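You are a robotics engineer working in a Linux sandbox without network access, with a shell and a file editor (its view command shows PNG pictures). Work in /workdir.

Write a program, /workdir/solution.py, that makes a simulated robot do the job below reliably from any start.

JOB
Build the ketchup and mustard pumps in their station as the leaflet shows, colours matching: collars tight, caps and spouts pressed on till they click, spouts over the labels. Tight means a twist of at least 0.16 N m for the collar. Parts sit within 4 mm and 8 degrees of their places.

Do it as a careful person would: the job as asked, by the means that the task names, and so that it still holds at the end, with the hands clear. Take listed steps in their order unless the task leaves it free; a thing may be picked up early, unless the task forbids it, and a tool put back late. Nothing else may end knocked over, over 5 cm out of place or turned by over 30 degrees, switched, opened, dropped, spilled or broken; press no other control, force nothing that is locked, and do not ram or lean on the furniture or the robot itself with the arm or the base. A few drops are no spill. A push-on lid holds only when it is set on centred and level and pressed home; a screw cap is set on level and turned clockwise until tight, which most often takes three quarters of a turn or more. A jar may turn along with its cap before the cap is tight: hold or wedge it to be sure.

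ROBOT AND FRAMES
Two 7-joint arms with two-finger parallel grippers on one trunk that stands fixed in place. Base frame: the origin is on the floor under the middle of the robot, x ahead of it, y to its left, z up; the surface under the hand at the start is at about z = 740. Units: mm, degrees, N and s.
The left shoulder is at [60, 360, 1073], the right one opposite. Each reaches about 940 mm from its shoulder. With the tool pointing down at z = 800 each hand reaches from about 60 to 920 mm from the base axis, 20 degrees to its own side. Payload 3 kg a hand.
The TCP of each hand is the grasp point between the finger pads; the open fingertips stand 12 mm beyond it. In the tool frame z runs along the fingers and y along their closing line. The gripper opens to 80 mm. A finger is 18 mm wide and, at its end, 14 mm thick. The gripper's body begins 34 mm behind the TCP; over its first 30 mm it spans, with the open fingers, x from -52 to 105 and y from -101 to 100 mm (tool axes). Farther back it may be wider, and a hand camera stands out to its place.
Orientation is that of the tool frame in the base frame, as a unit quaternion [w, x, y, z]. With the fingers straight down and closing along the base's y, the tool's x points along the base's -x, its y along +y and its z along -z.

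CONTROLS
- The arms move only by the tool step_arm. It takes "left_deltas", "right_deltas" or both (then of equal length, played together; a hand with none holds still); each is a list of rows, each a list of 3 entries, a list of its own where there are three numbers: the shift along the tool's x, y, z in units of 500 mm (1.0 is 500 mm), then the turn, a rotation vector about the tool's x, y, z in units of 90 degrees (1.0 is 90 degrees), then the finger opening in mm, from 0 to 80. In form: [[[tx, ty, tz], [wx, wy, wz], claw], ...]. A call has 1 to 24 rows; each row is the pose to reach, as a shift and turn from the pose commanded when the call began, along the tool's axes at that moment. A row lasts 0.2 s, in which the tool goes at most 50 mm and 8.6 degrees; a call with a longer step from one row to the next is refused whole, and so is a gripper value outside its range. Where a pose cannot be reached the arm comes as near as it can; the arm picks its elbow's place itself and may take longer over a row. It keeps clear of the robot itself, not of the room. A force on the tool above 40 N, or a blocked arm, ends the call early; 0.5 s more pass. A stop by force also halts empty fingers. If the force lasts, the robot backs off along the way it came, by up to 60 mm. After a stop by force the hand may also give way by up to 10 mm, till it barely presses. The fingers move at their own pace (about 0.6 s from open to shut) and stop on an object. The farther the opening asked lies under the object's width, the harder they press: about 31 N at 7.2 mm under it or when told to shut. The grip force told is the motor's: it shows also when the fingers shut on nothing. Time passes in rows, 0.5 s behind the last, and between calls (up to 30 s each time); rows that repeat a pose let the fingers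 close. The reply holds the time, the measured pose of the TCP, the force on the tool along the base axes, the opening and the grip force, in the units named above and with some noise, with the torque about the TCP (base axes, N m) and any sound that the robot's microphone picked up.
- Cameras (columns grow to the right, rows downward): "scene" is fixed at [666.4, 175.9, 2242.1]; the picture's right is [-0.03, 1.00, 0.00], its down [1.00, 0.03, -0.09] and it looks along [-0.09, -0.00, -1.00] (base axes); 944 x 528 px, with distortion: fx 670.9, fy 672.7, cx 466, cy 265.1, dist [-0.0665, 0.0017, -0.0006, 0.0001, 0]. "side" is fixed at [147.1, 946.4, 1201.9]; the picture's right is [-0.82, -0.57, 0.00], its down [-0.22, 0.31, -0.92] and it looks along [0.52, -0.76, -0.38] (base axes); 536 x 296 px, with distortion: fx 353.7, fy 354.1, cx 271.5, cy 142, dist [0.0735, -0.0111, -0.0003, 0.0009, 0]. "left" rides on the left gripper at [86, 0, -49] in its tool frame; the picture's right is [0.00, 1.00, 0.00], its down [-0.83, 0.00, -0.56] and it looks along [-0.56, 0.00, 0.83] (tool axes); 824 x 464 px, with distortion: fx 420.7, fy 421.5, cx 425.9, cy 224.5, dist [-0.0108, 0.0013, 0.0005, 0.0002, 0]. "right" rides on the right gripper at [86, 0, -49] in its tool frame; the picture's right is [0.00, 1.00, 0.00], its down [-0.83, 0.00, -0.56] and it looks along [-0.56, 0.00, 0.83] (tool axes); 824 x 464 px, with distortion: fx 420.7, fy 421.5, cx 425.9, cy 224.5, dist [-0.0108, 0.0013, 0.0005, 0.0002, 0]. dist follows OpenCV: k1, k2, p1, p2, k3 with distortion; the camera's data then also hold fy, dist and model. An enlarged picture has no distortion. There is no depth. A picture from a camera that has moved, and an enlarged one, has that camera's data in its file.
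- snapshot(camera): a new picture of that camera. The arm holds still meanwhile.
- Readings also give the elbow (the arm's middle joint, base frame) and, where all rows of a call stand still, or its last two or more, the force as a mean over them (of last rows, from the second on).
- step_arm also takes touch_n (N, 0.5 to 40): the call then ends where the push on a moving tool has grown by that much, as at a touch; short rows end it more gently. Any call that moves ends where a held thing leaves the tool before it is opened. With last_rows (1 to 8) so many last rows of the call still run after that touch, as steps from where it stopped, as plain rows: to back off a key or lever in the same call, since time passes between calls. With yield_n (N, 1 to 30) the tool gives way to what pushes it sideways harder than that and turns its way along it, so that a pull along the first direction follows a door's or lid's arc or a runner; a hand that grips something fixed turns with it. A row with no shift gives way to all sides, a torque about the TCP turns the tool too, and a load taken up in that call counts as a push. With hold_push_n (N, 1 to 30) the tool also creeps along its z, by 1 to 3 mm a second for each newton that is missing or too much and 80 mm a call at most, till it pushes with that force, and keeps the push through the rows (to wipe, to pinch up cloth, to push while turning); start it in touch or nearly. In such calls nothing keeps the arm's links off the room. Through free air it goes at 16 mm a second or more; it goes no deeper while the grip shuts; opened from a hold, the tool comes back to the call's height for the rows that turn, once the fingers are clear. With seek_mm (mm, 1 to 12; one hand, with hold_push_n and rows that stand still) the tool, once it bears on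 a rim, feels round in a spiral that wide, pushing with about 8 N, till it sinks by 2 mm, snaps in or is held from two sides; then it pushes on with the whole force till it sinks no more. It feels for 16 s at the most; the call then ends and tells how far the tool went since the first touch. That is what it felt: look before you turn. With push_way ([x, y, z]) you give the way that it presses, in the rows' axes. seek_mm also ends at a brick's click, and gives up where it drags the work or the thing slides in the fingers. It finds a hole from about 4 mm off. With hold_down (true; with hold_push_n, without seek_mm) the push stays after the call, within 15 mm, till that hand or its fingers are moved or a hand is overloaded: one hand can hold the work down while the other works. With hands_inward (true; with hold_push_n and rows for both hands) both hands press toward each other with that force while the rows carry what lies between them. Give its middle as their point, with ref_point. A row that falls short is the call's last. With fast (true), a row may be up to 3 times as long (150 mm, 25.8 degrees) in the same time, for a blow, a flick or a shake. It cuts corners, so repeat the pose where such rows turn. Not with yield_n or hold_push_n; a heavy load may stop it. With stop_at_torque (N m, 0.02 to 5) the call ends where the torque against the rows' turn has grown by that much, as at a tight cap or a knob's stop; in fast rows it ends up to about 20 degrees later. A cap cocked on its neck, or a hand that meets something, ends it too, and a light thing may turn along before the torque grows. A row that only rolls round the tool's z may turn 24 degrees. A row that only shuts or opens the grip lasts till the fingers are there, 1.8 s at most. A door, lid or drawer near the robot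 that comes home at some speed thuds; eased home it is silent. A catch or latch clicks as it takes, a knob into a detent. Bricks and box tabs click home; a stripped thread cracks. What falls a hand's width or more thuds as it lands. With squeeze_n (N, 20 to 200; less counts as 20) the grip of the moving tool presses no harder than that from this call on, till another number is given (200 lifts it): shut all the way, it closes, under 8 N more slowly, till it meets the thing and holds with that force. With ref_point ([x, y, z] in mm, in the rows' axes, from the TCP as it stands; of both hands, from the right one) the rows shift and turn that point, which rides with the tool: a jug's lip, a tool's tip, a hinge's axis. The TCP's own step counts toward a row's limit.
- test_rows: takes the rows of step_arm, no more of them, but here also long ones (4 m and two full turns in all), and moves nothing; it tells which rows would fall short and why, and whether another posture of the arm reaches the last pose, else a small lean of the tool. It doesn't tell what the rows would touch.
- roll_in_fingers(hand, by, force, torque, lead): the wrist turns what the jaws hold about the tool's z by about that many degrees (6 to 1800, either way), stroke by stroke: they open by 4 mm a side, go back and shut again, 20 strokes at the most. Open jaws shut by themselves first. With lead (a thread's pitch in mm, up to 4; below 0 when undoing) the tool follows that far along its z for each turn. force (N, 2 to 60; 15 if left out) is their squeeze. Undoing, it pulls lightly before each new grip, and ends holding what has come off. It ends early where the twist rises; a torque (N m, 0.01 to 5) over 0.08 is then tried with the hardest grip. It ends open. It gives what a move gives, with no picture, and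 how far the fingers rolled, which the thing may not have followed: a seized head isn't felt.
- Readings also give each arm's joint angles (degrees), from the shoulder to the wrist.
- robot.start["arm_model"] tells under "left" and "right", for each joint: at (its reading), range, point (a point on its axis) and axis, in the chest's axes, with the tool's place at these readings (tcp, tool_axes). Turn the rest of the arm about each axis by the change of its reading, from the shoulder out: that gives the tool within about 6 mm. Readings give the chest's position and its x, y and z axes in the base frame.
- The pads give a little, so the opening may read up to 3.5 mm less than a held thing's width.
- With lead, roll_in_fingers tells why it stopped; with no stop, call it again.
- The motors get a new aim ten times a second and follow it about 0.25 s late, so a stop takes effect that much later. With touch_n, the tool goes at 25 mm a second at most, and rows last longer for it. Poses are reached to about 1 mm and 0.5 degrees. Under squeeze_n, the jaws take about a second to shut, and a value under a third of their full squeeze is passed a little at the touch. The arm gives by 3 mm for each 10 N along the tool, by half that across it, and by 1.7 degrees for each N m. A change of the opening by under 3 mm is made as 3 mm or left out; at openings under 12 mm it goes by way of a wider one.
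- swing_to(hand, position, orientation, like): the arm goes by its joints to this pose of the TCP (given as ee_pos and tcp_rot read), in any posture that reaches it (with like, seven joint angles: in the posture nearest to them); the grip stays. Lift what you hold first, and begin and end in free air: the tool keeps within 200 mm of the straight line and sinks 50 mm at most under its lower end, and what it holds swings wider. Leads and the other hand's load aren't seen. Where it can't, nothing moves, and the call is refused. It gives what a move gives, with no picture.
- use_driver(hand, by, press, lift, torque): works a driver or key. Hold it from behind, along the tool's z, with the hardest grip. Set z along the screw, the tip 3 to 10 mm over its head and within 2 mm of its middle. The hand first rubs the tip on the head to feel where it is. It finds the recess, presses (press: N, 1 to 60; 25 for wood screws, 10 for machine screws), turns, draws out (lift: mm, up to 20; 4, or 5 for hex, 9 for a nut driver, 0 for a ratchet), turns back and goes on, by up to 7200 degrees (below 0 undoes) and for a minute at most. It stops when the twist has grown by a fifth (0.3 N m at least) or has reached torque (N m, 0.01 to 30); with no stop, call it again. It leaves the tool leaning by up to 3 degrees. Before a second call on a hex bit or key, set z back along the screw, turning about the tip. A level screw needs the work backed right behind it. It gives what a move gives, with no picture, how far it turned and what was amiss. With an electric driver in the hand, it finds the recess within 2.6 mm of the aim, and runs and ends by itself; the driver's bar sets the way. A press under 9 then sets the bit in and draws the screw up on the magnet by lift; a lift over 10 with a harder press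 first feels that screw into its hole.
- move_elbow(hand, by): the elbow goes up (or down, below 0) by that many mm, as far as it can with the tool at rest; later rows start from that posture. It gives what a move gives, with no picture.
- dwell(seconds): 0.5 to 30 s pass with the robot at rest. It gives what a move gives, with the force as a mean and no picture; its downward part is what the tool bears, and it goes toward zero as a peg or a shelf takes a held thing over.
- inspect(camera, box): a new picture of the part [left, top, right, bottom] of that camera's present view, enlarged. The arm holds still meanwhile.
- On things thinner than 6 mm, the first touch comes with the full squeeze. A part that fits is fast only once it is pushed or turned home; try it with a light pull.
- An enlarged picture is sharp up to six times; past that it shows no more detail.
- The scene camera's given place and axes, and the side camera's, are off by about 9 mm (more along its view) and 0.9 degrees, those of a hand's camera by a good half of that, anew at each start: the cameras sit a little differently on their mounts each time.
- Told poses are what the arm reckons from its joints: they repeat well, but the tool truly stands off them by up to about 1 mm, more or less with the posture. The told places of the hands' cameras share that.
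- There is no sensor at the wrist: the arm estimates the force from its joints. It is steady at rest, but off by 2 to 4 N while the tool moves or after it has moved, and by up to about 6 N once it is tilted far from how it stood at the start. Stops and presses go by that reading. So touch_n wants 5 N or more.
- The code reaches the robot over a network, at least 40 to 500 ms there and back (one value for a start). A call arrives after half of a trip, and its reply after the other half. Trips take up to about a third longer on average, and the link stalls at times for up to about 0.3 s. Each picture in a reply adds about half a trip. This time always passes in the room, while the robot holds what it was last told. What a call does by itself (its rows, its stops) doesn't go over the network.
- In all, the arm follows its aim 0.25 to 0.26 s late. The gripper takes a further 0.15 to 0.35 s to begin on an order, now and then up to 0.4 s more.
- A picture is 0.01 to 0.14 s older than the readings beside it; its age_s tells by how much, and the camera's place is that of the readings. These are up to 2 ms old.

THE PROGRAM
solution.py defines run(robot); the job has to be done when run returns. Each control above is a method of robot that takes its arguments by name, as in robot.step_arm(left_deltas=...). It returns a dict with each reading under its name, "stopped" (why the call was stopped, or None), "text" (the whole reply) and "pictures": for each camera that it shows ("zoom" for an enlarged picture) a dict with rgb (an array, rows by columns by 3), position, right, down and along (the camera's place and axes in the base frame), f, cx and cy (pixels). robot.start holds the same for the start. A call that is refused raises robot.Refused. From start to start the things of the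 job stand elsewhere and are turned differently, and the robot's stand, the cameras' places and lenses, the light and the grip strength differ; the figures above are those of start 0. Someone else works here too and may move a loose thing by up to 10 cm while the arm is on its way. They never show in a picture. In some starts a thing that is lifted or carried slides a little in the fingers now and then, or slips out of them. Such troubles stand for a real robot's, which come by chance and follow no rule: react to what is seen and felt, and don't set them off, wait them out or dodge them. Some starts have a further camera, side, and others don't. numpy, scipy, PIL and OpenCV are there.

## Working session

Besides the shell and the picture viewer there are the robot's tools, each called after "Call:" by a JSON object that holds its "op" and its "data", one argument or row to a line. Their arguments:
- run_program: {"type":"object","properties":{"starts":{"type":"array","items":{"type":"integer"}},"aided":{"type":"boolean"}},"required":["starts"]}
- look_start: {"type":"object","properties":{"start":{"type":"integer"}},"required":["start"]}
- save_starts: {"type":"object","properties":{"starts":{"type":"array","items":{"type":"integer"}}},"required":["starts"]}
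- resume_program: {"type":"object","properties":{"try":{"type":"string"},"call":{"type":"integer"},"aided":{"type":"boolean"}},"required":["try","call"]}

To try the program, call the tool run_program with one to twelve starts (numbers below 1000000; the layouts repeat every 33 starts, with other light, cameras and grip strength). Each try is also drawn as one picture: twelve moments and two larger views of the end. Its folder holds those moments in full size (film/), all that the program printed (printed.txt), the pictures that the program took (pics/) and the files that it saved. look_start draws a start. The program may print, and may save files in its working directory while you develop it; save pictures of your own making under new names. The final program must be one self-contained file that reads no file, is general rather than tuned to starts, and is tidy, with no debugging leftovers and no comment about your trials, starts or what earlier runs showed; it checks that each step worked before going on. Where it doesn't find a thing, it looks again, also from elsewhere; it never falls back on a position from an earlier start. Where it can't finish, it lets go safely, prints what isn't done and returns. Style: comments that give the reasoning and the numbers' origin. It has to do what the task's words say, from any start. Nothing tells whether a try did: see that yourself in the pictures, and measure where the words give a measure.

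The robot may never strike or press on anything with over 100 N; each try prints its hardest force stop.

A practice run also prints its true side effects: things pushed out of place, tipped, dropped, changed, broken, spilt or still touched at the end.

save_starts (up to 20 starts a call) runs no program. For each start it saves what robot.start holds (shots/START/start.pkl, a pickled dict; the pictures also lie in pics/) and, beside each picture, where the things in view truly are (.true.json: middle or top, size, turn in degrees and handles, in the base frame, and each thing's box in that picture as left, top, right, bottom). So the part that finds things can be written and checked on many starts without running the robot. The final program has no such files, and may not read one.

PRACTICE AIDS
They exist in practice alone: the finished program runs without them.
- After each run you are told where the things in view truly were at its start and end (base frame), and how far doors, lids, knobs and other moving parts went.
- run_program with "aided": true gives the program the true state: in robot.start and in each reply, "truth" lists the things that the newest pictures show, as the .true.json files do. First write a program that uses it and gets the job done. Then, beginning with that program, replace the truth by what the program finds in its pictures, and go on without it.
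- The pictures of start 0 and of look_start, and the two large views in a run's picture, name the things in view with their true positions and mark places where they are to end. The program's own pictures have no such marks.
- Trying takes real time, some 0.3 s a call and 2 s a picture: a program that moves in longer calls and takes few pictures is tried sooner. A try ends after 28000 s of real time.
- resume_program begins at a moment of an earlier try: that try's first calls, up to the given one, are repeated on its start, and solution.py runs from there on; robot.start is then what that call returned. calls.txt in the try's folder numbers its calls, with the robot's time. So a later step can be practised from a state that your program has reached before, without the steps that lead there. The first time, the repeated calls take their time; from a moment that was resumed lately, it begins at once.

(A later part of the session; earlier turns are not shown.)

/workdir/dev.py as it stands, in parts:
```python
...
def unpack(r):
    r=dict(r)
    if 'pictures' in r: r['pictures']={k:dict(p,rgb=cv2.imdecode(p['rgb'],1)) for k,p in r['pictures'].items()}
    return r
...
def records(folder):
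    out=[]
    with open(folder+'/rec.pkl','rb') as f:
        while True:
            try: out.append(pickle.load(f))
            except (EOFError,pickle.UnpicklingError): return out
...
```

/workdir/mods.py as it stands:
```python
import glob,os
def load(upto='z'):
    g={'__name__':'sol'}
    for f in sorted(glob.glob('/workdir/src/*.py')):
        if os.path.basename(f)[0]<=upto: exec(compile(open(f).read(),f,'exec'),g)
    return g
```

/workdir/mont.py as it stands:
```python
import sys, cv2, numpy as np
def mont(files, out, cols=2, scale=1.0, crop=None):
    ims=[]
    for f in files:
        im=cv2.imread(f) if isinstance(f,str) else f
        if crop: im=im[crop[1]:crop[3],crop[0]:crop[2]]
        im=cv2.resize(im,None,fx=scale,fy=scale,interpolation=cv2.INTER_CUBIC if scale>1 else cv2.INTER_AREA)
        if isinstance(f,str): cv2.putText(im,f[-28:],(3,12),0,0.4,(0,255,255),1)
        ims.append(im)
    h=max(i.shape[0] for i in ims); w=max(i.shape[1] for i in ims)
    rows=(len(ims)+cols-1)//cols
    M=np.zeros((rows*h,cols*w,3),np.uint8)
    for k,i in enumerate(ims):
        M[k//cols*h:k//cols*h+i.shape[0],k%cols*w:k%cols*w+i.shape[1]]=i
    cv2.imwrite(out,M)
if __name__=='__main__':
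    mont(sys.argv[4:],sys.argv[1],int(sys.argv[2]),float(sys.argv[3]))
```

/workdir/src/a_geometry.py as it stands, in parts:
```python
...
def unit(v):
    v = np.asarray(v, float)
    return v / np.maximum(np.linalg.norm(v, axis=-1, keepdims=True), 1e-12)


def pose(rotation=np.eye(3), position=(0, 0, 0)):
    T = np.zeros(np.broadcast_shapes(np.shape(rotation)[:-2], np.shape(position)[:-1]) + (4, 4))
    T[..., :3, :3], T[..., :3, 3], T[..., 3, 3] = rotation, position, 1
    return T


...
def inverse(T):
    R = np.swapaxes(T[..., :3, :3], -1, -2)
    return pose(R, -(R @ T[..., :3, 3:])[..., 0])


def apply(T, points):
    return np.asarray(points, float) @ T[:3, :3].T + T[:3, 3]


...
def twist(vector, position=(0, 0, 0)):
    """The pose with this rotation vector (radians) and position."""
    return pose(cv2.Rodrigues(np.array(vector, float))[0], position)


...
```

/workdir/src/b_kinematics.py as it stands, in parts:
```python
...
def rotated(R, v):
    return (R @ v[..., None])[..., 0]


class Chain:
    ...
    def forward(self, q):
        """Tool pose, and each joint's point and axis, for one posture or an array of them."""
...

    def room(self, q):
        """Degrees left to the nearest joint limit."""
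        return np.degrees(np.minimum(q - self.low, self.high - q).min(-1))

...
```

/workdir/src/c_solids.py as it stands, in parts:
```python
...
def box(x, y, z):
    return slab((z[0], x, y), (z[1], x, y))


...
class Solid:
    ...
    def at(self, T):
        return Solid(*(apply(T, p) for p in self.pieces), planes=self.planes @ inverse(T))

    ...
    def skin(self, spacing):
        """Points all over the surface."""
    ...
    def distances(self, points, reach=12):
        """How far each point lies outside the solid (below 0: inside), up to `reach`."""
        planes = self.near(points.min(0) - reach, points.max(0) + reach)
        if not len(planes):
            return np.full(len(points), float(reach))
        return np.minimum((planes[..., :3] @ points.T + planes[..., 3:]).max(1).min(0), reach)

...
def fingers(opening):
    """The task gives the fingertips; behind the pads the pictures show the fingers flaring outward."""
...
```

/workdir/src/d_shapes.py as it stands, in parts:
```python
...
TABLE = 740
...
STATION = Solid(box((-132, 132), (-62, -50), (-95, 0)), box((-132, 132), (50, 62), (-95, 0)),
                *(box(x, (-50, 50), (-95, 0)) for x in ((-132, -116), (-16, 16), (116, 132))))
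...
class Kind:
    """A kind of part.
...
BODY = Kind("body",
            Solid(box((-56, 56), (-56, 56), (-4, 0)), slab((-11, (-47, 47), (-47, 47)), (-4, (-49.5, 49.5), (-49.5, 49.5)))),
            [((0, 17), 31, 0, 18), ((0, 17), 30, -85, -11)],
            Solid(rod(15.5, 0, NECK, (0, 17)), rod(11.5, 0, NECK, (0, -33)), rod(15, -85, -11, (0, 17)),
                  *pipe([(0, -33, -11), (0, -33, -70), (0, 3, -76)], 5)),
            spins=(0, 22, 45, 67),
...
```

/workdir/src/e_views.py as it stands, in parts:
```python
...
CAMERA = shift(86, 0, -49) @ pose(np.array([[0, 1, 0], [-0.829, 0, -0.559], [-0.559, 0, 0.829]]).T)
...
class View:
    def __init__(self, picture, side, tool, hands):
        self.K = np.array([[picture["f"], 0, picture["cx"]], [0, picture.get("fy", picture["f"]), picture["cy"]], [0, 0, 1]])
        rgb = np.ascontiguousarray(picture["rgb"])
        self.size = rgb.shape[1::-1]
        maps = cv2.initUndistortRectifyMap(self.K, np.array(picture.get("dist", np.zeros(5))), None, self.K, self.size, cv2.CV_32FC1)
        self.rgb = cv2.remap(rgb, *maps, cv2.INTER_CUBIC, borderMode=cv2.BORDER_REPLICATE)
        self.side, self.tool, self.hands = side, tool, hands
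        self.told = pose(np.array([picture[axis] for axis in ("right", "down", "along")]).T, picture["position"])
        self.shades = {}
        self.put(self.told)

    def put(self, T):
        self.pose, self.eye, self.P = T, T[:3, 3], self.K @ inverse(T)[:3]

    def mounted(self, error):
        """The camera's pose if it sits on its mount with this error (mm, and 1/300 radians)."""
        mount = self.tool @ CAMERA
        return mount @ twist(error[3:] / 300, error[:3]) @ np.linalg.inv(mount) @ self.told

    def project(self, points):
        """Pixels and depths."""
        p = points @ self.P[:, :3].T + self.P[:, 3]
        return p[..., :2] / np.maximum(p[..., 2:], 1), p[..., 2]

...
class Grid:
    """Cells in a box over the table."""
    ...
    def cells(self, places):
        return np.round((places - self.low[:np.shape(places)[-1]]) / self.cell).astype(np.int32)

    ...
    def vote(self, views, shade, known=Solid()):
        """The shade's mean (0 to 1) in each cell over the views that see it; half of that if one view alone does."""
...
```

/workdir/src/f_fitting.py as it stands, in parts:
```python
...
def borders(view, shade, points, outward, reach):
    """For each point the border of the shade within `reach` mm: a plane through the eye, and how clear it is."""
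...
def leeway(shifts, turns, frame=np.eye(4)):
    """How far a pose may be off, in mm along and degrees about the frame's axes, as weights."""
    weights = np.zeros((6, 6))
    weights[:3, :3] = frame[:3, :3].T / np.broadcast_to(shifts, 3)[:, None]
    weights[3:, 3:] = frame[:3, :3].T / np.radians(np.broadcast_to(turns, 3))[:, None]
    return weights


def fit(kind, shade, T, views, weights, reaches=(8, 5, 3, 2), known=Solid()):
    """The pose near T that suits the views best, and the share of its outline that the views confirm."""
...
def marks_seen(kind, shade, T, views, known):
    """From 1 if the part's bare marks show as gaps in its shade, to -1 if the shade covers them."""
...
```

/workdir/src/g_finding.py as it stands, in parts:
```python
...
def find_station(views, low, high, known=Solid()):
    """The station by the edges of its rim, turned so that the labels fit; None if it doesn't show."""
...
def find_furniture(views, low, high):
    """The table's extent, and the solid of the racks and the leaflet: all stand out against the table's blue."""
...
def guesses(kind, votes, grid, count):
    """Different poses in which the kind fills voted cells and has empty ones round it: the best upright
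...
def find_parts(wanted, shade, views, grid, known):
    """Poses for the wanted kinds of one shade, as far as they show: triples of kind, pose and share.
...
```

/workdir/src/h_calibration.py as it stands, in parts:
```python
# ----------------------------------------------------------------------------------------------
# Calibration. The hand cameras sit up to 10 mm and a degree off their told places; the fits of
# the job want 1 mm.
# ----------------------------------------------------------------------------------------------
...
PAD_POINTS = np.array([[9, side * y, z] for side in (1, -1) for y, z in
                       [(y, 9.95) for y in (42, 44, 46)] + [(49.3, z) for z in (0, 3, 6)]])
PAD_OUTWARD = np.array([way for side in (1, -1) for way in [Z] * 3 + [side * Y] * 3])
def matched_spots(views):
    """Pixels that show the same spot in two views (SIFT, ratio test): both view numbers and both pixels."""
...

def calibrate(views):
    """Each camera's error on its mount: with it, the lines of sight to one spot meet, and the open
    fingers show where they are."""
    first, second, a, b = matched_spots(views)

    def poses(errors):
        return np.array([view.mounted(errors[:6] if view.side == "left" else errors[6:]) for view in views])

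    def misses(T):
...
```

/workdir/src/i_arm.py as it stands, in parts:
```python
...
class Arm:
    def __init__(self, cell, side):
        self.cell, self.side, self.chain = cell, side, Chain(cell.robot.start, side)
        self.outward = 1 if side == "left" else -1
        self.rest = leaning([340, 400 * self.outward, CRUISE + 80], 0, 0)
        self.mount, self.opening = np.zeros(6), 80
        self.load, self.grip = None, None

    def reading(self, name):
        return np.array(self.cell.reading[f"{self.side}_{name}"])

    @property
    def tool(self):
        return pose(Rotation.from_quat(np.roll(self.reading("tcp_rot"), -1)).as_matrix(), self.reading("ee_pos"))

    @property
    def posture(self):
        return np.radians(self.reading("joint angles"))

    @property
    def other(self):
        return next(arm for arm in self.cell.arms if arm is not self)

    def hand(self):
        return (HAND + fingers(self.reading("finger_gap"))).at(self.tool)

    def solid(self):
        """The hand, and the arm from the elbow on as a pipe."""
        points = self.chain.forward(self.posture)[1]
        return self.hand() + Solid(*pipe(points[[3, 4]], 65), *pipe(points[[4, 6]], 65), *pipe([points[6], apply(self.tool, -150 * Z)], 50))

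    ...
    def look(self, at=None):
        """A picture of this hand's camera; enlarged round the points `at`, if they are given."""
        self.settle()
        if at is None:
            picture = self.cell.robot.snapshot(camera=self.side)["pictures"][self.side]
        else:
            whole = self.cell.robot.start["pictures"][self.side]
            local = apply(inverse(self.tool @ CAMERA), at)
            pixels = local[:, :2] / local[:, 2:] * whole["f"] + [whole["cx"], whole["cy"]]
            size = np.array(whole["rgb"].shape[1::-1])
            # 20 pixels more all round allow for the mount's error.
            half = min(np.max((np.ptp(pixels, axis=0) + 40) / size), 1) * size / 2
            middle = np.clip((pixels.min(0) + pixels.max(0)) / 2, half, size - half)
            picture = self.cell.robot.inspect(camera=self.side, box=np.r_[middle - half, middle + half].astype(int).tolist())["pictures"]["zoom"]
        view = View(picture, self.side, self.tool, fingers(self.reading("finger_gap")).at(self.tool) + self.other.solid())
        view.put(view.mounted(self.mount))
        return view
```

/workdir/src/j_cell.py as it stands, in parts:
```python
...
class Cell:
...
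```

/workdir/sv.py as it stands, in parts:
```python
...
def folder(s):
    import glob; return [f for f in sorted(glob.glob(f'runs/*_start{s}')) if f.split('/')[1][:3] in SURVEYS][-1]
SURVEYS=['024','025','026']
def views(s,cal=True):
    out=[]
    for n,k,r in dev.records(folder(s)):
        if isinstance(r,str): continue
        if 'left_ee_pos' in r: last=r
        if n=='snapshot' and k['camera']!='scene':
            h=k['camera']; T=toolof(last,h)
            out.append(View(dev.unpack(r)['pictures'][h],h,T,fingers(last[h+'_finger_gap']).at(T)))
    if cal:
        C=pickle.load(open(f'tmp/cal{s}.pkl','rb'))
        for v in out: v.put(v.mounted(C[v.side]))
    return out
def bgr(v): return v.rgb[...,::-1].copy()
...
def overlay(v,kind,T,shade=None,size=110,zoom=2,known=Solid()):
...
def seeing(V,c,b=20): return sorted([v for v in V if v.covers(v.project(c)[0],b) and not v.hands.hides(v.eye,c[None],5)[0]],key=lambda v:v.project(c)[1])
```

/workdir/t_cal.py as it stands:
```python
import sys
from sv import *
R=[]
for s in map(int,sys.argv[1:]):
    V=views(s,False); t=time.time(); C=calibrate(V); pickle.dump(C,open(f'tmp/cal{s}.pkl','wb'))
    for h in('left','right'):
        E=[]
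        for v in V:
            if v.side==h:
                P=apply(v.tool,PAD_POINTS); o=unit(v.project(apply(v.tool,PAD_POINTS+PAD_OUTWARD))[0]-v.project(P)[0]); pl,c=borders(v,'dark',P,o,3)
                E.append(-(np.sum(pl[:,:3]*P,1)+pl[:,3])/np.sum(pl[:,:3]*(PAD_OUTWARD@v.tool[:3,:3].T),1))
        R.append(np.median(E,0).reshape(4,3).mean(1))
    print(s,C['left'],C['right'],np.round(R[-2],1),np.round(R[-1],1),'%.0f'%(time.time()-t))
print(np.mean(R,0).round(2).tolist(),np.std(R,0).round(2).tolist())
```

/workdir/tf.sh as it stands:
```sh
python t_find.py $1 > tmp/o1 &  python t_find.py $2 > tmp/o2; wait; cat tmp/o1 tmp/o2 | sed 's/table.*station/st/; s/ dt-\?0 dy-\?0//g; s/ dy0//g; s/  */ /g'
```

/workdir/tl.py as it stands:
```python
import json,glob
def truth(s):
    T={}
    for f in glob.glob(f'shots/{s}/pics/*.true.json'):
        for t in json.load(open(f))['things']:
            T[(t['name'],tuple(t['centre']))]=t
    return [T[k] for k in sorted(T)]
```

```bash
cd /workdir && cat > tmp/ba2.py <<'EOF'
import sys; sys.path.insert(0,'/workdir')
from sv import *
for s in map(int,sys.argv[1:]):
    V=views(s); first,second,a,b=matched_spots(V)
    rec=dev.records(folder(s)); st=rec[0][2]; CH={h:Chain(st,h) for h in('left','right')}; Q=[]
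    for n,k,r in rec:
        if isinstance(r,str): continue
        if 'left_ee_pos' in r: last=r
        if n=='snapshot': Q.append(np.radians(last[k['camera']+'_joint angles']))
    def misses(T,K):
        M=T[:,:3,:3]@np.linalg.inv(K)
        one,other,base=unit(rotated(M[first],a)),unit(rotated(M[second],b)),unit(T[first,:3,3]-T[second,:3,3])
        spread=np.sqrt(np.sum(np.cross(one,base)**2+np.cross(other,base)**2,1))
        return 420*np.sum(np.cross(one,other)*base,1)/spread
    T=np.array([v.pose for v in V]); K=np.array([v.K for v in V]); m=misses(T,K); keep=abs(m)<5
    first,second,a,b=first[keep],second[keep],a[keep],b[keep]; m=m[keep]
    C=pickle.load(open(f'tmp/cal{s}.pkl','rb'))
    F0=[inverse(CH[v.side].forward(q)[0]) for v,q in zip(V,Q)]
    def pv(m): return np.array([np.median(abs(m[(first==k)|(second==k)])) for k in range(len(V))]).mean()
    print(s,'base %.2f %.2f'%(np.median(abs(m)),pv(m)))
    def mk(x):
        out=[]
        for v,q,f in zip(V,Q,F0):
            e=x[:13] if v.side=='left' else x[13:26]
            out.append(CH[v.side].forward(q+e[6:]/1000)[0]@f@v.mounted(C[v.side]+e[:6]))
        return np.array(out),K
    r=least_squares(lambda x:np.r_[misses(*mk(x)),0.05*x],np.zeros(26),loss='cauchy',f_scale=.5,max_nfev=12)
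    m=misses(*mk(r.x)); print('   joints',r.x[:6],r.x[6:13],r.x[13:19],r.x[19:],'med %.2f %.2f'%(np.median(abs(m)),pv(m)))
    def mk2(x): return np.array([P@twist(e[3:]/300,e[:3]) for P,e in zip(T,x.reshape(-1,6))]),K
    r=least_squares(lambda x:np.r_[misses(*mk2(x)),0.4*x],np.zeros(6*len(V)),loss='cauchy',f_scale=.5,max_nfev=6)
    m=misses(*mk2(r.x)); print('   per view med %.2f %.2f'%(np.median(abs(m)),pv(m)))
EOF
python tmp/ba2.py 6 17 > tmp/o1 & python tmp/ba2.py 23 13 > tmp/o2; wait; cat tmp/o1 tmp/o2
```

```text
6 base 0.41 0.64
   joints [-0.2  0.4 -0.3  0.9  0.4 -0.7] [-1.8  0.4 -0.2 -1.1 -0.2  0.1 -2.1] [ 0.3 -0.1  0.  -1.9 -0.6 -0. ] [ 0.7  2.4 -0.1 -0.8  1.6  2.  -2.7] med 0.20 0.38
   per view med 0.20 0.37
17 base 0.30 0.45
   joints [ 0.3  0.1 -0.1 -0.6  0.  -0.4] [ 0.9  0.3  1.1  0.2  0.1  1.1 -1.1] [ 0.8  0.2 -0.2  0.6 -0.7  0.9] [-0.9 -0.3  0.6  0.2 -0.2 -0.6 -3. ] med 0.20 0.31
   per view med 0.19 0.30
23 base 0.25 0.45
   joints [-0.8 -0.3  0.5 -0.   1.5 -1.8] [ 3.2 -0.4 -1.8  0.8  0.8 -1.  -8. ] [-0.6  0.5 -0.2 -0.2  1.  -1.6] [-0.6  0.6  0.1  0.8 -0.2 -0.3  6.8] med 0.22 0.42
   per view med 0.19 0.35
13 base 0.23 0.37
   joints [ 0.2  0.3 -0.5  0.2  0.  -0.6] [-0.5 -0.1  0.3 -0.7 -0.3  1.2 -1.1] [ 0.3  0.3  0.2 -0.1 -0.1  0. ] [-0.6  0.1  1.  -0.3  1.   0.1 -1.2] med 0.19 0.33
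   per view med 0.18 0.31
```

```bash
cd /workdir && python - <<'EOF'
import re
p='src/b_kinematics.py'; t=open(p).read()
t=t.replace('''    def room(self, q):''','''    def drift(self, q, offsets):
        """The motion from the told to the true tool pose, if the joints' zeros are off by these milliradians."""
        return self.forward(q + offsets / 1000)[0] @ inverse(self.forward(q)[0])

    def room(self, q):''')
open(p,'w').write(t)
p='src/e_views.py'; t=open(p).read()
t=t.replace('''    def __init__(self, picture, side, tool, hands):''','''    def __init__(self, picture, arm, hands):''')
t=t.replace('''        self.side, self.tool, self.hands = side, tool, hands
        self.told = pose(np.array([picture[axis] for axis in ("right", "down", "along")]).T, picture["position"])
        self.shades = {}
        self.put(self.told)

    def put(self, T):
        self.pose, self.eye, self.P = T, T[:3, 3], self.K @ inverse(T)[:3]

    def mounted(self, error):
        """The camera's pose if it sits on its mount with this error (mm, and 1/300 radians)."""
        mount = self.tool @ CAMERA
        return mount @ twist(error[3:] / 300, error[:3]) @ np.linalg.inv(mount) @ self.told
''','''        self.arm, self.posture, self.told_tool, self.hands, self.shades = arm, arm.posture, arm.told, hands, {}
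        told = pose(np.array([picture[axis] for axis in ("right", "down", "along")]).T, picture["position"])
        self.on_mount = inverse(arm.told @ CAMERA) @ told
        self.place()

    def place(self):
        """Sets the camera's pose by the arm's calibration."""
        self.tool = self.arm.chain.drift(self.posture, self.arm.offsets) @ self.told_tool
        self.pose = self.tool @ self.arm.camera @ self.on_mount
        self.eye, self.P = self.pose[:3, 3], self.K @ inverse(self.pose)[:3]
''')
open(p,'w').write(t)
p='src/h_calibration.py'; t=open(p).read()
t=t[:t.index('def calibrate(views)')]+'''def calibrate(arms, views):
    """Finds each camera's place on its mount and the offsets of each arm's joints: with these, the lines of
    sight to one spot meet, and the open fingers show where they are."""
    first, second, a, b = matched_spots(views)
    owner = np.array([arms.index(view.arm) for view in views])
    postures, told, on_mount = (np.array([getattr(view, name) for view in views]) for name in ("posture", "told_tool", "on_mount"))
    lenses = np.linalg.inv([view.K for view in views])

    # Each arm has 13 errors: the mount's shift (mm) and turn (1/300 radians), and the joints' offsets.
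    def cameras(errors):
        return np.array([CAMERA @ twist(e[3:6] / 300, e[:3]) for e in errors.reshape(2, 13)])

    def misses(errors):
        T = told @ cameras(errors)[owner] @ on_mount
        for k, arm in enumerate(arms):
            T[owner == k] = arm.chain.drift(postures[owner == k], errors.reshape(2, 13)[k, 6:]) @ T[owner == k]
        M = T[:, :3, :3] @ lenses
        one, other, base = unit(rotated(M[first], a)), unit(rotated(M[second], b)), unit(T[first, :3, 3] - T[second, :3, 3])
        spread = np.sqrt(np.sum(np.cross(one, base) ** 2 + np.cross(other, base) ** 2, 1))
        return views[0].K[0, 0] * np.sum(np.cross(one, other) * base, 1) / spread

    def residuals(errors):
        # A mm at the pads is five pixels. The mounts are expected within 5 mm, the joints within 1 milliradian.
        at_pads = 5 * np.sum((pads @ inverse(cameras(errors)[owner])) * np.c_[PAD_POINTS, np.ones(len(PAD_POINTS))], -1)
        return np.concatenate([misses(errors), errors * np.tile([0.05] * 6 + [0.3] * 7, 2), at_pads.ravel()])

    errors, pads = np.zeros(26), np.zeros((len(views), len(PAD_POINTS), 4))
    for scale in 8, 3, 1.5, 1, 0.5:
        keep = np.abs(misses(errors)) < 5 * scale
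        first, second, a, b = first[keep], second[keep], a[keep], b[keep]
        errors = least_squares(residuals, errors, loss="cauchy", f_scale=scale, ftol=1e-4).x
        for arm, camera, own in zip(arms, cameras(errors), errors.reshape(2, 13)):
            arm.camera, arm.offsets = camera, own[6:]
        for k, view in enumerate(views):
            view.place()
            points = apply(view.tool, PAD_POINTS)
            outward = unit(view.project(apply(view.tool, PAD_POINTS + PAD_OUTWARD))[0] - view.project(points)[0])
            planes, clarity = borders(view, "dark", points, outward, 3)
            pads[k] = planes @ view.tool @ view.arm.camera * clarity[:, None] * (scale < 8)
'''
t=t.replace('''# Calibration. The hand cameras sit up to 10 mm and a degree off their told places; the fits of
# the job want 1 mm.''','''# Calibration. The hand cameras sit some 5 mm and half a degree off their told places, and the tools
# 1 mm; the fits of the job want less than 1 mm in all.''')
open(p,'w').write(t)
p='src/i_arm.py'; t=open(p).read()
t=t.replace("self.mount, self.opening = np.zeros(6), 80","self.camera, self.offsets, self.opening = CAMERA, np.zeros(7), 80")
t=t.replace('''    @property
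    def tool(self):
        return pose(Rotation.from_quat(np.roll(self.reading("tcp_rot"), -1)).as_matrix(), self.reading("ee_pos"))
''','''    @property
    def told(self):
        return pose(Rotation.from_quat(np.roll(self.reading("tcp_rot"), -1)).as_matrix(), self.reading("ee_pos"))

    @property
    def tool(self):
        return self.chain.drift(self.posture, self.offsets) @ self.told
''')
t=t.replace('''        view = View(picture, self.side, self.tool, fingers(self.reading("finger_gap")).at(self.tool) + self.other.solid())
        view.put(view.mounted(self.mount))
        return view''','''        return View(picture, self, fingers(self.reading("finger_gap")).at(self.tool) + self.other.solid())''')
open(p,'w').write(t)
t=open('sv.py').read()
i=t.index('def views(s'); j=t.index('def bgr')
t=t[:i]+'''def views(s,cal=True):
    rec=dev.records(folder(s)); cell=Cell(SimpleNamespace(start=rec[0][2])); out=[]; A={a.side:a for a in cell.arms}
    if cal:
        for a,c in zip(cell.arms,pickle.load(open(f'tmp/cal{s}.pkl','rb'))): a.camera,a.offsets=c
    for n,k,r in rec:
        if isinstance(r,str): continue
        if 'left_ee_pos' in r: cell.reading=r
        if n=='snapshot' and k['camera']!='scene':
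            a=A[k['camera']]; out.append(View(dev.unpack(r)['pictures'][a.side],a,fingers(a.reading('finger_gap')).at(a.tool)))
    return out
'''+t[j:]
open('sv.py','w').write(t)
open('t_cal.py','w').write('''import sys
from sv import *
for s in map(int,sys.argv[1:]):
    V=views(s,False); t=time.time(); A=V[0].arm.cell.arms; calibrate(A,V); pickle.dump([(a.camera,a.offsets) for a in A],open(f'tmp/cal{s}.pkl','wb'))
    print(s,*[f'{(inverse(CAMERA)@a.camera)[:3,3]} {a.offsets}' for a in A],'%.0f'%(time.time()-t))
''')
EOF
(python t_cal.py 6 11 12 13 14 0 1 2 3 4 > tmp/c1 & python t_cal.py 16 17 22 23 5 7 8 9 10 > tmp/c2; wait; cat tmp/c1 tmp/c2); bash tf.sh "6 11 12 13 14" "16 17 22 23"
```

```text
6 [-0.2  3.3  4.8] [-2.7  0.6  0.5 -1.  -0.2 -0.1 -3.5] [ 3.7 -4.5 -6.3] [ 0.   2.9  0.6 -0.9  1.4  1.8  2.9] 14
11 [-2.2 -1.5  2.5] [ 0.3 -0.3  0.1 -0.8  1.1  0.5 -1.8] [-2.1  4.2 -7.8] [-0.7 -0.6  0.4  0.4 -0.5 -1.1 -0.7] 17
12 [ -1.8   2.5 -19.3] [ 1.1 -0.4 -0.  -0.8 -0.7  1.9 -2.5] [-0.   1.2  6.8] [-1.7  0.8  0.1 -0.9 -0.6 -0.6 -4.2] 17
13 [-1.1  0.2 -6.2] [-0.1 -0.4 -0.  -0.2 -0.1  0.6 -2.4] [-1.   4.6 -2.7] [-1.2  0.2  1.4 -0.   1.2 -0.4 -3.7] 16
14 [-0.3  1.5  6.4] [ -0.   -0.2  -1.    0.4   0.4   0.2 -16.5] [ -3.7   3.7 -17. ] [ 2.   0.6  0.1 -0.2  0.1 -0.2  0.6] 21
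0 [-4.7  0.2  0.9] [-0.4 -0.4  2.2 -0.4  0.2 -0.2 -6.5] [-3.7  4.3 -6. ] [-4.7  0.3  1.9  1.5  0.2 -1.7 -2.6] 15
1 [-0.1 -5.8  7.4] [ 0.3 -0.4 -1.8  0.  -0.6  0.2 -0.3] [-2.1 -2.5  9.9] [ 0.5  2.3  1.  -0.8  0.8  0.2  2.9] 14
2 [-3.   1.4 -1.9] [ 1.2 -0.  -1.9 -2.3 -2.   2.7  0.5] [1.9 1.5 6.5] [ 1.  -0.   0.9 -0.2 -0.2 -0.1  1.1] 20
3 [-5.2  0.4  6. ] [ 0.  -0.1 -0.  -0.3 -1.1  0.4  5.5] [ 2.2  2.1 10.6] [-2.4 -0.4 -0.4  0.3  1.2 -2.6 -2.2] 11
4 [ 0.5 -2.6 -7.6] [-1.3 -0.1 -0.4 -0.2  0.1  0.1 -6.6] [ 0.1  2.4 -7.2] [-0.5  0.7 -1.4  0.5  1.7 -3.3 -2.4] 5
16 [-0.9  1.3 -1.9] [-2.4  0.1  0.3 -0.6  0.2  0.5 -0.6] [ 2.1 -5.3 12.1] [ 2.6 -0.3 -0.5  0.  -0.7  0.5  0.9] 12
17 [-3.1 -3.6 -0.6] [ 1.1 -0.   0.5  0.6  0.2  1.1  5.1] [ 0.   0.6 -2.1] [-1.1  0.2  1.2 -0.3 -0.2 -0.8 -4.1] 17
22 [-1.6  2.3  2.8] [-1.2 -0.6 -0.9  0.   1.7  1.9  0.1] [-2.   0.5 -2.7] [ 0.9  0.2 -3.2  0.4  0.7  0.2 -3.2] 17
23 [-2.   0.7 -0.5] [ 2.4 -0.4 -1.6  0.8  0.8 -1.  -0.1] [-2.  -1.6  1. ] [ 0.4 -0.1 -0.6  1.5  0.2 -1.4 -3.5] 16
5 [ 4.1 -6.2  0.1] [ 3.1 -0.  -2.   0.5  2.2 -0.9 -0.7] [-2.4  4.2  4.8] [-0.4  0.5 -0.  -1.1 -0.9  0.5 -1.4] 22
7 [-3.4  0.1 -8.3] [ 0.8  1.3 -0.1 -0.8 -0.7  1.7 -0.2] [ 1.3 -3.7 -6.2] [-0.8 -0.6 -0.2  0.7  0.9 -0.9  0. ] 16
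8 [ 3.9 -1.9 -2.6] [  0.6   0.4   0.1  -1.   -0.4   0.9 -10. ] [ 3.6 -5.9 -4.2] [-1.  -1.6  0.6  0.3 -0.8 -0.4  7.9] 14
9 [ 4.7 -3.   4.3] [ -0.2  -1.5  -2.6   1.4  -0.5  -0.5 -16.1] [ 3.3 -0.3  3.3] [-0.   0.3  0.3  0.8  0.7 -1.2  0.7] 20
10 [ 2.  -1.6 -2.6] [-1.6 -0.6  0.  -0.3 -0.1  0.1  0.4] [ 1.3 -0.7 13.1] [-0.3  0.4  0.1 -0.5 -1.1  0.5  2.6] 12
6 bo93 bo93 t7 co94 sp82 pl82 ca97 co91 pl91 ?0.84 ca93 t15 sp68 sp51 t18 ba60 ball 0.57 !!246 at [ 682. -340. 747.] ba50 ba48 ba48 t27
11 bo78 bo98 t7 co95 spout 0.90 !!1 dt1 dy10 at [491. 473. 754.] ca76 pl76 ca95 co95 ?0.86 pl78 t17 sp58 spring 0.48 !!493 dt89 at [984. 597. 837.] t19 ba57 ba57 ba55 ba45 ball 0.40 !!170 at [735. -72. 755.] t28
12 bo78 bo95 t9 ca95 co88 pl91 sp86 ca96 co92 pl85 ?0.89 t17 sp72 spring 0.60 !!530 dt83 at [980. 496. 840.] t19 ba60 ba50 ba46 ba41 ball 0.39 !!268 at [813. -3. 747.] t27
13 bo94 bo97 t6 ca97 co92 sp87 pl85 ca94 co95 ?0.89 pl89 t14 sp45 sp41 t17 ba51 ba47 ball 0.45 !!104 at [ 753. -245. 755.] ba41 ball 0.40 !!187 at [ 833. -306. 755.] t26
14 bo75 bo97 t9 co88 ca91 sp84 pl92 ca97 co96 ?0.87 pl86 t16 sp53 sp50 t19 ba58 ba57 ball 0.52 !!456 at [491. 748. 747.] ba52 ba46 t27
16 bo95 bo97 t8 co96 ca90 sp87 MISSING red 1 ca96 co96 ?0.88 pl86 t16 sp56 sp54 t18 ba55 ball 0.50 !!114 at [ 478. -218. 747.] ba46 ba42 ba39 t28
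17 body 0.76 !!2 dt1 dy-79 at [604. 663. 783.] bo85 t9 co88 ca86 pl84 sp81 ca95 co95 ?0.92 pl86 t16 sp60 sp47 t19 ba60 ba57 ba49 ball 0.46 !!343 at [840. -63. 747.] ball 0.44 !!258 at [669. 808. 747.] t27
22 MISSING red 1 bo95 t8 co98 sp86 MISSING red 2 co88 ca92 ?0.89 pl86 t16 sp56 sp48 t19 ba62 ba56 ba54 ba48 ball 0.44 !!440 at [924. 198. 747.] t25
23 bo96 MISSING yellow 1 t9 co97 sp88 pl94 ca90 collar 0.97 !!2 dt134 at [ 544. -376. 754.] ca97 ?0.87 MISSING yellow 1 t17 sp68 spring 0.54 !!267 dt89 at [971. -84. 817.] t19 ba52 ball 0.49 !!408 at [872. 365. 755.] ba45 ball 0.36 !!246 at [ 951. -129. 747.] ball 0.36 !!269 at [937. -87. 747.] t26
```

```bash
cd /workdir && python - <<'EOF'
p='src/h_calibration.py'; t=open(p).read()
t=t.replace('''        return np.concatenate([misses(errors), errors * np.tile([0.05] * 6 + [0.3] * 7, 2), at_pads.ravel()])''','''        seen = np.r_[misses(errors), at_pads.ravel()]
        return np.r_[np.sign(seen) * scale * np.sqrt(np.log1p((seen / scale) ** 2)), errors * np.tile([0.1] * 6 + [0.7] * 7, 2)]''')
t=t.replace('''least_squares(residuals, errors, loss="cauchy", f_scale=scale, ftol=1e-4).x''','''least_squares(residuals, errors, ftol=1e-3).x''')
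t=t.replace("        # A mm at the pads is five pixels. The mounts","        # A mm at the pads is five pixels; strays count little. The mounts").replace("expected within 5 mm, the joints within 1 milliradian.","expected within 5 mm,\n        # the joints within 1 milliradian.")
open(p,'w').write(t)
EOF
(python t_cal.py 6 11 12 13 14 0 1 2 3 4 > tmp/c1 & python t_cal.py 16 17 22 23 5 7 8 9 10 > tmp/c2; wait; cat tmp/c1 tmp/c2 | cut -c1-150)
cat > tmp/v1.py <<'EOF'
import sys; sys.path.insert(0,'/workdir')
from sv import *
rows=[]
for s in (17,22,23,11):
    V=views(s); t=[t for t in tl.truth(s) if t['name']=='pump body' and t['tilt']>20][0]; c=np.array(t['centre']); print(s,c,t['tilt'],t['yaw'])
    ims=[]
    for v in seeing(V,c,0)[:7]:
        p,d=v.project(c); k=210/(170*420/d); M=np.array([[k,0,105-k*p[0]],[0,k,105-k*p[1]]]); ims.append(cv2.warpAffine(bgr(v),M,(210,210)))
    ims+=[np.zeros((210,210,3),np.uint8)]*(7-len(ims)); rows.append(np.hstack(ims))
cv2.imwrite('tmp/a.png',np.vstack(rows))
EOF
python tmp/v1.py
```

```text
6 [-0.8  3.5  5.2] [-1.  -0.1 -0.7 -0.3  0.3 -0.8  0.1] [ 4.1 -4.5 -6.4] [ 0.2  2.5 -0.1 -0.4  1.2  1.6  0.1] 14
11 [-2.1 -1.5  2.5] [ 0.1 -0.3 -0.  -0.7  1.   0.5 -0.5] [-2.4  4.3 -7.5] [-0.4 -0.6  0.4  0.3 -0.2 -1.4 -0.2] 14
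12 [ -1.2   2.3 -19.1] [ 0.9 -0.4  0.2 -0.7 -0.6  1.5 -0.1] [-0.3  1.2  6.9] [-1.6  0.6 -0.2 -0.5 -0.5 -0.8 -0.4] 12
13 [-0.9  0.1 -6.2] [-0.  -0.4 -0.1 -0.2 -0.1  0.5 -0.1] [-1.2  4.5 -2.8] [-0.8  0.1  1.   0.1  1.1 -0.5 -0.3] 13
14 [0.7 1.6 6.8] [ 0.  -0.4 -0.7  0.6  0.6 -0.3 -0.7] [ -3.7   3.8 -16.9] [ 1.3  0.7  0.3  0.   0.  -0.3 -0.2] 12
0 [-3.9  0.2  0.7] [ 0.4 -0.6  1.3 -0.5  0.3  0.5  0.3] [-3.7  4.2 -6.1] [-2.8 -0.   0.6  1.4  0.2 -1.2 -0.2] 10
1 [-0.  -5.8  7.4] [-0.2 -0.2 -1.2 -0.1 -0.6  0.1 -0.1] [-1.9 -2.2 10.1] [ 0.6  1.9  0.7 -0.3  1.   0.2 -0.1] 13
2 [-2.8  1.3 -2. ] [ 0.5  0.1 -1.4 -1.9 -1.8  2.2 -0.3] [2.1 1.6 6.6] [ 0.7 -0.1  1.   0.1 -0.1 -0.2 -0.2] 16
3 [-5.6  0.4  5.9] [ 0.1 -0.  -0.1 -0.3 -1.1  0.7  0.4] [ 2.1  1.9 10.4] [-1.8 -0.5 -0.7  0.2  0.9 -2.1 -0.2] 15
4 [ 1.2 -2.5 -7.7] [-0.9 -0.1 -0.5 -0.2  0.   0.3 -0.2] [-0.1  2.4 -7.3] [-0.5  0.8 -1.2  0.3  1.4 -2.7 -0.4] 5
16 [-0.8  1.2 -1.7] [-1.7  0.  -0.1 -0.3  0.2  0.  -0.2] [ 2.2 -5.3 12.1] [ 1.6 -0.2 -0.1  0.1 -0.6  0.6  0.2] 14
17 [-3.5 -3.6 -0.5] [ 0.9  0.1  0.7  0.5  0.1  1.1 -0.3] [-0.2  0.5 -2.1] [-0.8  0.   0.9 -0.1 -0.2 -0.8 -0.3] 15
22 [-1.6  2.3  2.8] [-1.  -0.5 -1.   0.1  1.5  1.7 -0.1] [-2.1  0.5 -2.7] [ 0.   0.3 -2.5  0.2  0.7  0.4 -0.8] 12
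23 [-2.   0.8 -0.7] [ 1.2 -0.1 -0.7  0.3  0.7 -0.5  0.1] [-2.2 -1.7  0.9] [ 0.2  0.1 -0.3  1.   0.1 -1.   0.1] 13
5 [ 4.  -6.2 -0. ] [ 1.4  0.3 -0.2  0.1  1.6 -0.4 -0. ] [-2.   4.2  5. ] [-0.3  0.1 -0.3 -0.6 -0.8  0.2 -0.1] 11
7 [-3.2  0.2 -8.2] [ 0.7  1.2 -0.1 -0.6 -0.5  1.4 -0. ] [ 1.3 -3.6 -6.2] [-1.1 -0.4 -0.   0.5  0.7 -0.8  0.2] 11
8 [ 4.6 -1.9 -2.6] [ 0.5  0.3 -0.  -0.8 -0.5  1.1 -1. ] [ 4.2 -6.  -4.1] [-0.6 -1.5  0.5  0.3 -0.6 -0.5  0.6] 14
9 [ 6.3 -2.9  4.5] [-0.8 -1.4 -1.7  1.1 -0.8 -0.5 -0.8] [ 3.6 -0.2  3.4] [-0.1  0.1  0.4  0.8  0.7 -1.2  0.1] 16
10 [ 2.  -1.6 -2.6] [-1.1 -0.7 -0.2 -0.3 -0.1  0.1  0.1] [ 1.5 -0.9 13. ] [-0.1  0.3 -0.2 -0.4 -1.   0.6  0. ] 15
17 [ 595. -192.  791.] 71 -56.0
22 [604. 499. 779.] 61 13.0
23 [ 727. -524.  777.] 63 122.0
11 [611. 555. 779.] 61 -4.0
```

View /workdir/tmp/a.png

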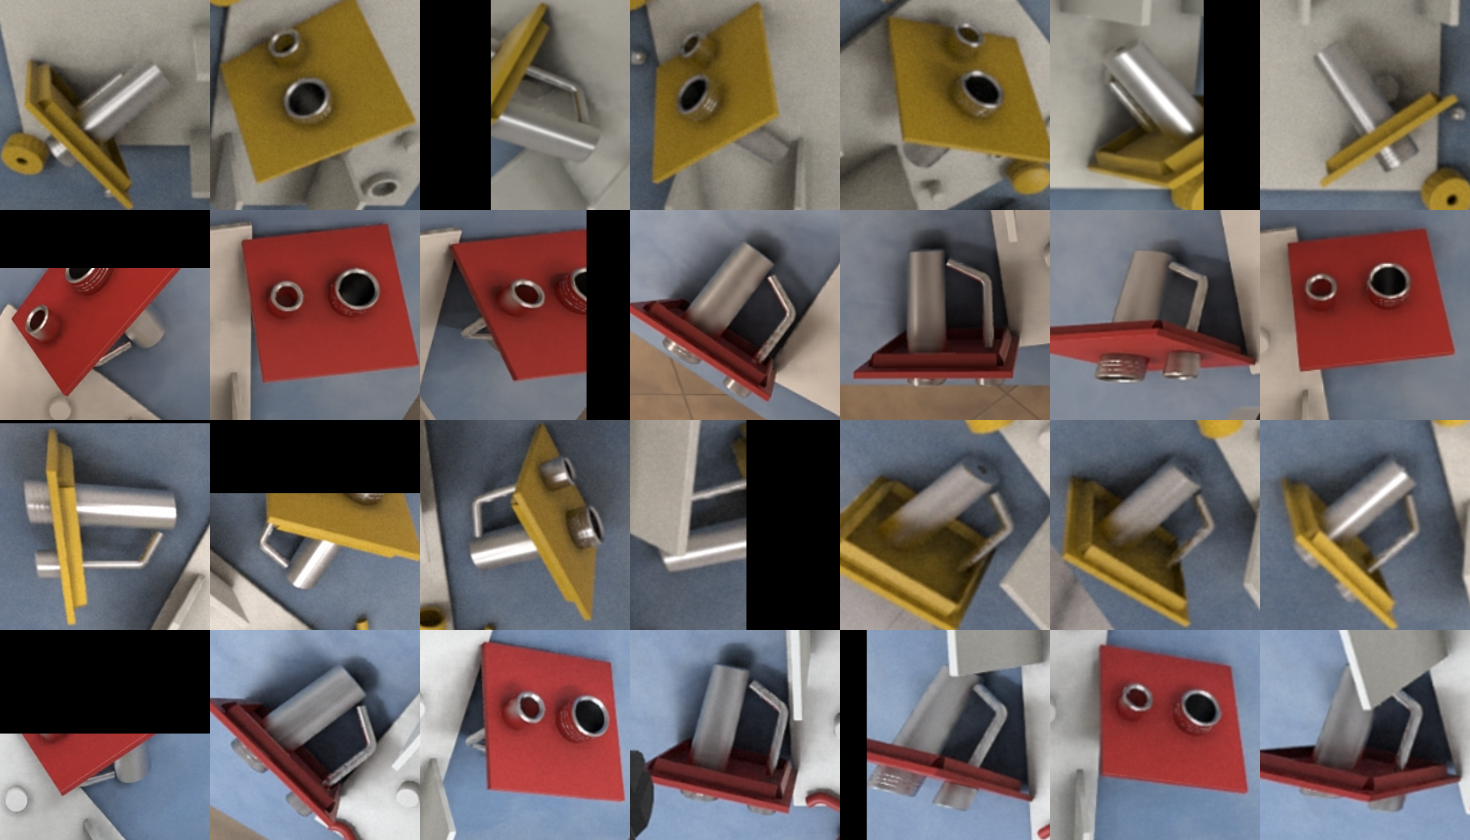

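```bash
cd /workdir && cat > tmp/v2.py <<'EOF'
import sys; sys.path.insert(0,'/workdir')
from sv import *
rows=[]
for s,c in ((11,'red'),(17,'red')):
    V=views(s); g=Grid((430,0,742),(965,800,880),4); known=Solid(box((0,2000),(-2000,2000),(700,TABLE)))
    (k,T,sh),=find_parts([BODY],c,V,g,known); print(s,sh,T[:3,3],T[:3,2].round(2).tolist(),[(t['centre'],t['tilt'],t['yaw']) for t in tl.truth(s) if t['name']=='pump body']); pickle.dump(T,open(f'tmp/b{s}.pkl','wb'))
    W=sorted(seeing(V,T[:3,3],30),key=lambda v:abs(unit(v.eye-T[:3,3])@T[:3,2]+0.1))[:4]
    kk=Kind('x',BODY.solid,[])
    rows.append(np.hstack([overlay(v,kk,T,size=190) for v in W]))
cv2.imwrite('tmp/a.png',np.vstack(rows))
EOF
python tmp/v2.py
```

```text
11 0.7787054907939057 [583.9 562.3 793.7] [-0.85, 0.22, 0.48] [([611.0, 555.0, 779.0], 61, -4.0), ([720.0, -245.0, 807.0], 0, -90.0)]
17 0.7598162068736913 [574.5 655.6 796.6] [-0.89, -0.21, 0.4] [([595.0, -192.0, 791.0], 71, -56.0), ([603.0, 663.0, 784.0], 66, -74.0)]
```

View /workdir/tmp/a.png

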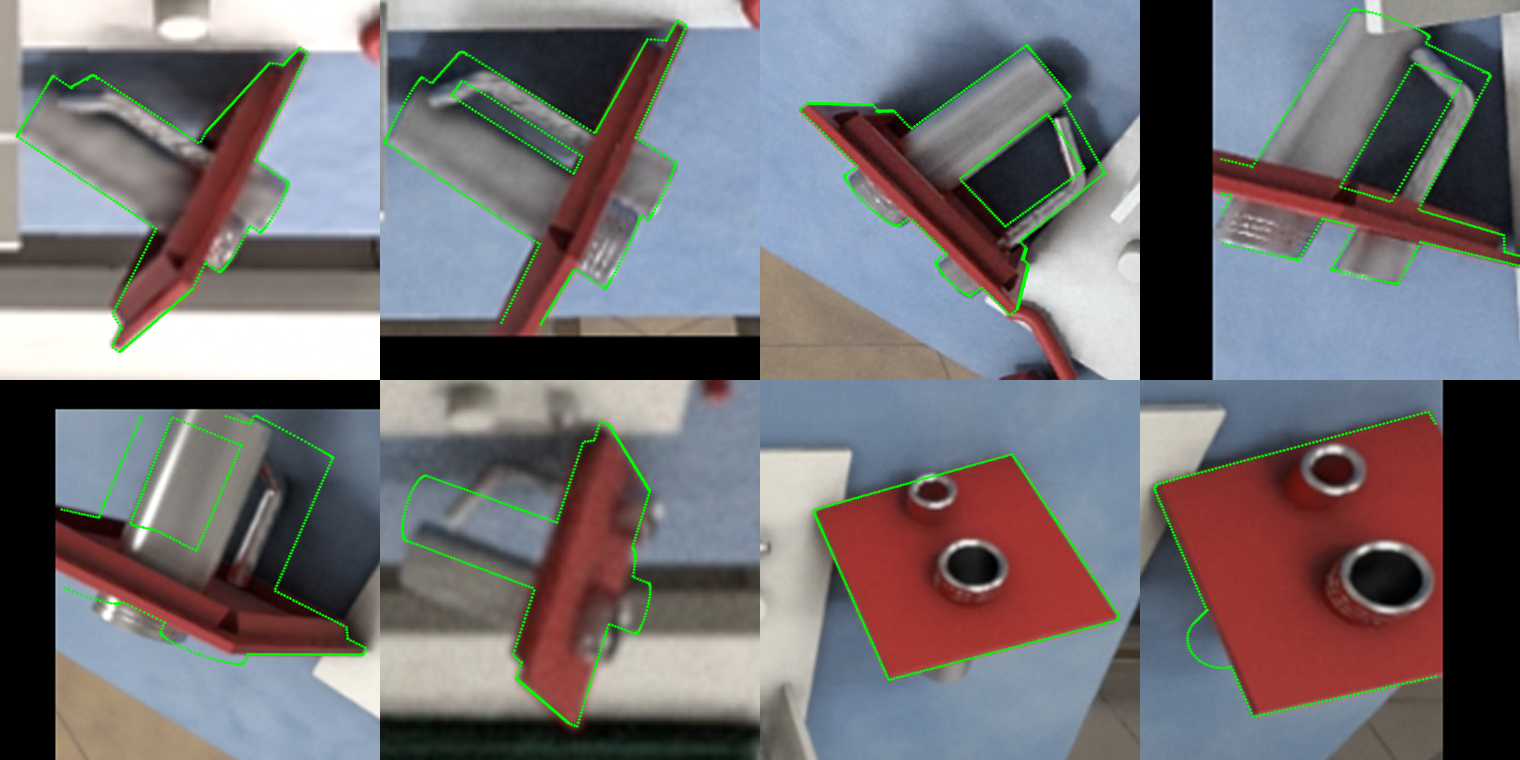

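```bash
cd /workdir && sed -i 's/\*pipe(\[(0, -33, -11), (0, -33, -70), (0, 3, -76)\], 5))/*pipe([(0, -33, -11), (0, -33, -62), (0, 3, -77)], 4.5))/' src/d_shapes.py && cat > tmp/v3.py <<'EOF'
import sys; sys.path.insert(0,'/workdir')
from sv import *
for s,c in ((17,'red'),(22,'red'),(23,'yellow')):
    V=views(s); lo,hi,F=find_furniture(V,(350,-850),(1250,900)); S=find_station(V,lo,hi)
    known=F+STATION.at(S)+Solid(box((0,2000),(-2000,2000),(700,TABLE)))
    g=Grid((lo[0]-20,lo[1],742),(965,hi[1],880),4); votes=g.vote(V,c,known); print(s,lo,hi)
    tr=[(fit(BODY,c,T,V,leeway(30,40),(20,20,14,8,5,3),known),T) for T in guesses(BODY,votes,g,5)]
    for (T,sh),T0 in tr: print('  ',T0[:3,3],T0[:3,2]*100,T[:3,3],T[:3,2]*100,'%.2f'%sh)
    T=max(tr,key=lambda t:t[0][1])[0][0]
    for o in (np.eye(4),*BODY.alike):
        R,sh=fit(BODY,c,T@o,V,leeway(30,40),(6,4,3,2),known)
        cores=np.array([p.mean((0,1)) for p in BODY.solid.pieces])
        print('     %.2f marks %.2f'%(sh,marks_seen(BODY,c,R,V,known)),known.distances(apply(R,cores)).min().round(1),known.distances(apply(R,BODY.solid.skin(8))).min().round(1),apply(R,(0,0,-33.5)))
EOF
python tmp/v3.py
```

```text
17 [ 444. -504.] [1138.  814.]
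   [560. 656. 800.] [  0.   0. 100.] [574.5 655.6 796.6] [-89.2 -21.5  39.7] 0.74
   [582.2 651.8 798.8] [-91.8 -12.1  37.7] [574.5 655.6 796.6] [-89.2 -21.4  39.7] 0.73
   [574.3 668.  783. ] [-85.6  -0.   51.7] [574.5 655.6 796.6] [-89.2 -21.4  39.7] 0.73
   [570.2 680.4 798.9] [-88.1  19.5  43. ] [578.3 678.3 783.6] [-93.   17.9  32. ] 0.28
   [562.1 651.5 786.5] [-93.8 -25.1  23.7] [574.5 655.6 796.6] [-89.2 -21.5  39.7] 0.73
     0.77 marks -0.50 12.0 -0.9 [604.3 662.8 783.3]
     0.63 marks -0.33 12.0 -3.9 [550.1 651.4 806.5]
     0.77 marks -0.23 12.0 -6.4 [604.3 662.8 783.3]
     0.64 marks -0.30 12.0 -3.9 [550.1 651.4 806.4]
     0.76 marks -0.39 12.0 -0.9 [604.3 662.8 783.3]
     0.63 marks -0.20 12.0 -4.0 [550.1 651.4 806.4]
     0.79 marks 0.44 11.9 -2.7 [604.3 662.8 783.3]
     0.63 marks -0.22 12.0 -3.3 [549.9 651.5 806.8]
22 [ 496. -648.] [1174.   649.9]
   [580. 184. 752.] [  0.   0. 100.] [594.3 190.2 736.3] [-7.3 63.2 77.1] 0.20
   [650.   80.  818.1] [99.9  0.   3.7] [648.   76.9 796.8] [91.4  0.1 40.6] 0.10
   [ 962.4 -113.1  818.4] [-80.5 -56.4  18.3] [ 990.1 -126.2  799.5] [-78.8 -61.4   5.4] 0.15
   [579.8 144.6 763.9] [-7.5 28.1 95.7] [577.8 137.  778.7] [-27.5  45.7  84.6] 0.14
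   [650.  100.  822.1] [99.9  0.   3.7] [641.4 104.7 812.3] [89.3 17.9 41.3] 0.12
     0.20 marks 0.62 -19.9 -20.0 [597.6 173.3 712.7]
     0.20 marks 0.11 -13.9 -26.3 [592.7 208.5 754.2]
     0.20 marks 0.28 -10.0 -19.9 [597.6 173.3 712.7]
     0.20 marks 0.03 -13.9 -24.8 [592.7 208.5 754.2]
     0.20 marks 0.64 -6.3 -20.0 [597.6 173.3 712.7]
     0.20 marks 0.57 -18.6 -21.5 [592.7 208.5 754.2]
     0.20 marks -0.01 -12.7 -19.9 [597.6 173.3 712.7]
     0.20 marks 0.48 -10.1 -20.7 [592.7 208.5 754.2]
23 [ 492. -652.] [1186.  654.]
   [ 588. -456.  760.] [  0.   0. 100.] [ 571.4 -426.3  754.1] [-55.7 -19.2  80.8] 0.20
   [687.5  14.1 822.2] [-25.8 -96.3   7.7] [690.4  -2.1 765. ] [-29.2 -94.6  14.1] 0.64
   [667.5  18.1 822.2] [-25.8 -96.3   7.7] [690.4  -2.1 765.1] [-29.5 -94.5  13.8] 0.64
   [696.4  17.9 826.4] [21.2 95.9 19. ] [694.4   9.3 765.1] [21.  97.4 -8. ] 0.33
   [675.5  14.1 766.2] [-25.8 -96.3   7.7] [692.    1.5 764.5] [-27.8 -95.7   8.3] 0.61
     0.69 marks 0.59 -5.0 -19.8 [701.9  32.9 762.6]
     0.17 marks 0.70 2.4 -19.1 [694.5 -14.  766.3]
     0.69 marks 0.60 -10.5 -19.8 [701.9  32.9 762.6]
     0.17 marks 0.35 2.4 -19.1 [694.5 -14.  766.3]
     0.69 marks 0.59 -5.0 -19.8 [701.9  32.9 762.6]
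     0.17 marks 0.71 2.4 -19.1 [694.5 -14.  766.3]
     0.69 marks 0.62 -5.0 -19.9 [701.8  33.  762.5]
     0.17 marks 0.54 -7.1 -19.1 [694.5 -14.  766.3]
```

```bash
cd /workdir && cat > tmp/v4.py <<'EOF'
import sys; sys.path.insert(0,'/workdir')
from sv import *
rows=[]
for s,c in ((22,'red'),(23,'yellow')):
    V=views(s); lo,hi,F=find_furniture(V,(350,-850),(1250,900)); S=find_station(V,lo,hi)
    known=F+STATION.at(S)+Solid(box((0,2000),(-2000,2000),(700,TABLE)))
    g=Grid((440,-700,742),(965,700,880),4); votes=g.vote(V,c,known)
    im=cv2.cvtColor((votes.max(2)*255).astype(np.uint8),cv2.COLOR_GRAY2BGR); im[votes.max(2)>0.65]=(0,0,255)
    im=cv2.resize(im,None,fx=3,fy=3,interpolation=cv2.INTER_NEAREST)
    for p in known.pieces[:-1]:
        cv2.polylines(im,[cv2.convexHull((g.cells(p.reshape(-1,3))[:,1::-1]*3).astype(np.int32))],True,(0,255,0))
    rows.append(im)
cv2.imwrite('tmp/a.png',np.vstack(rows))
EOF
python tmp/v4.py
```

```text
(no output)
```

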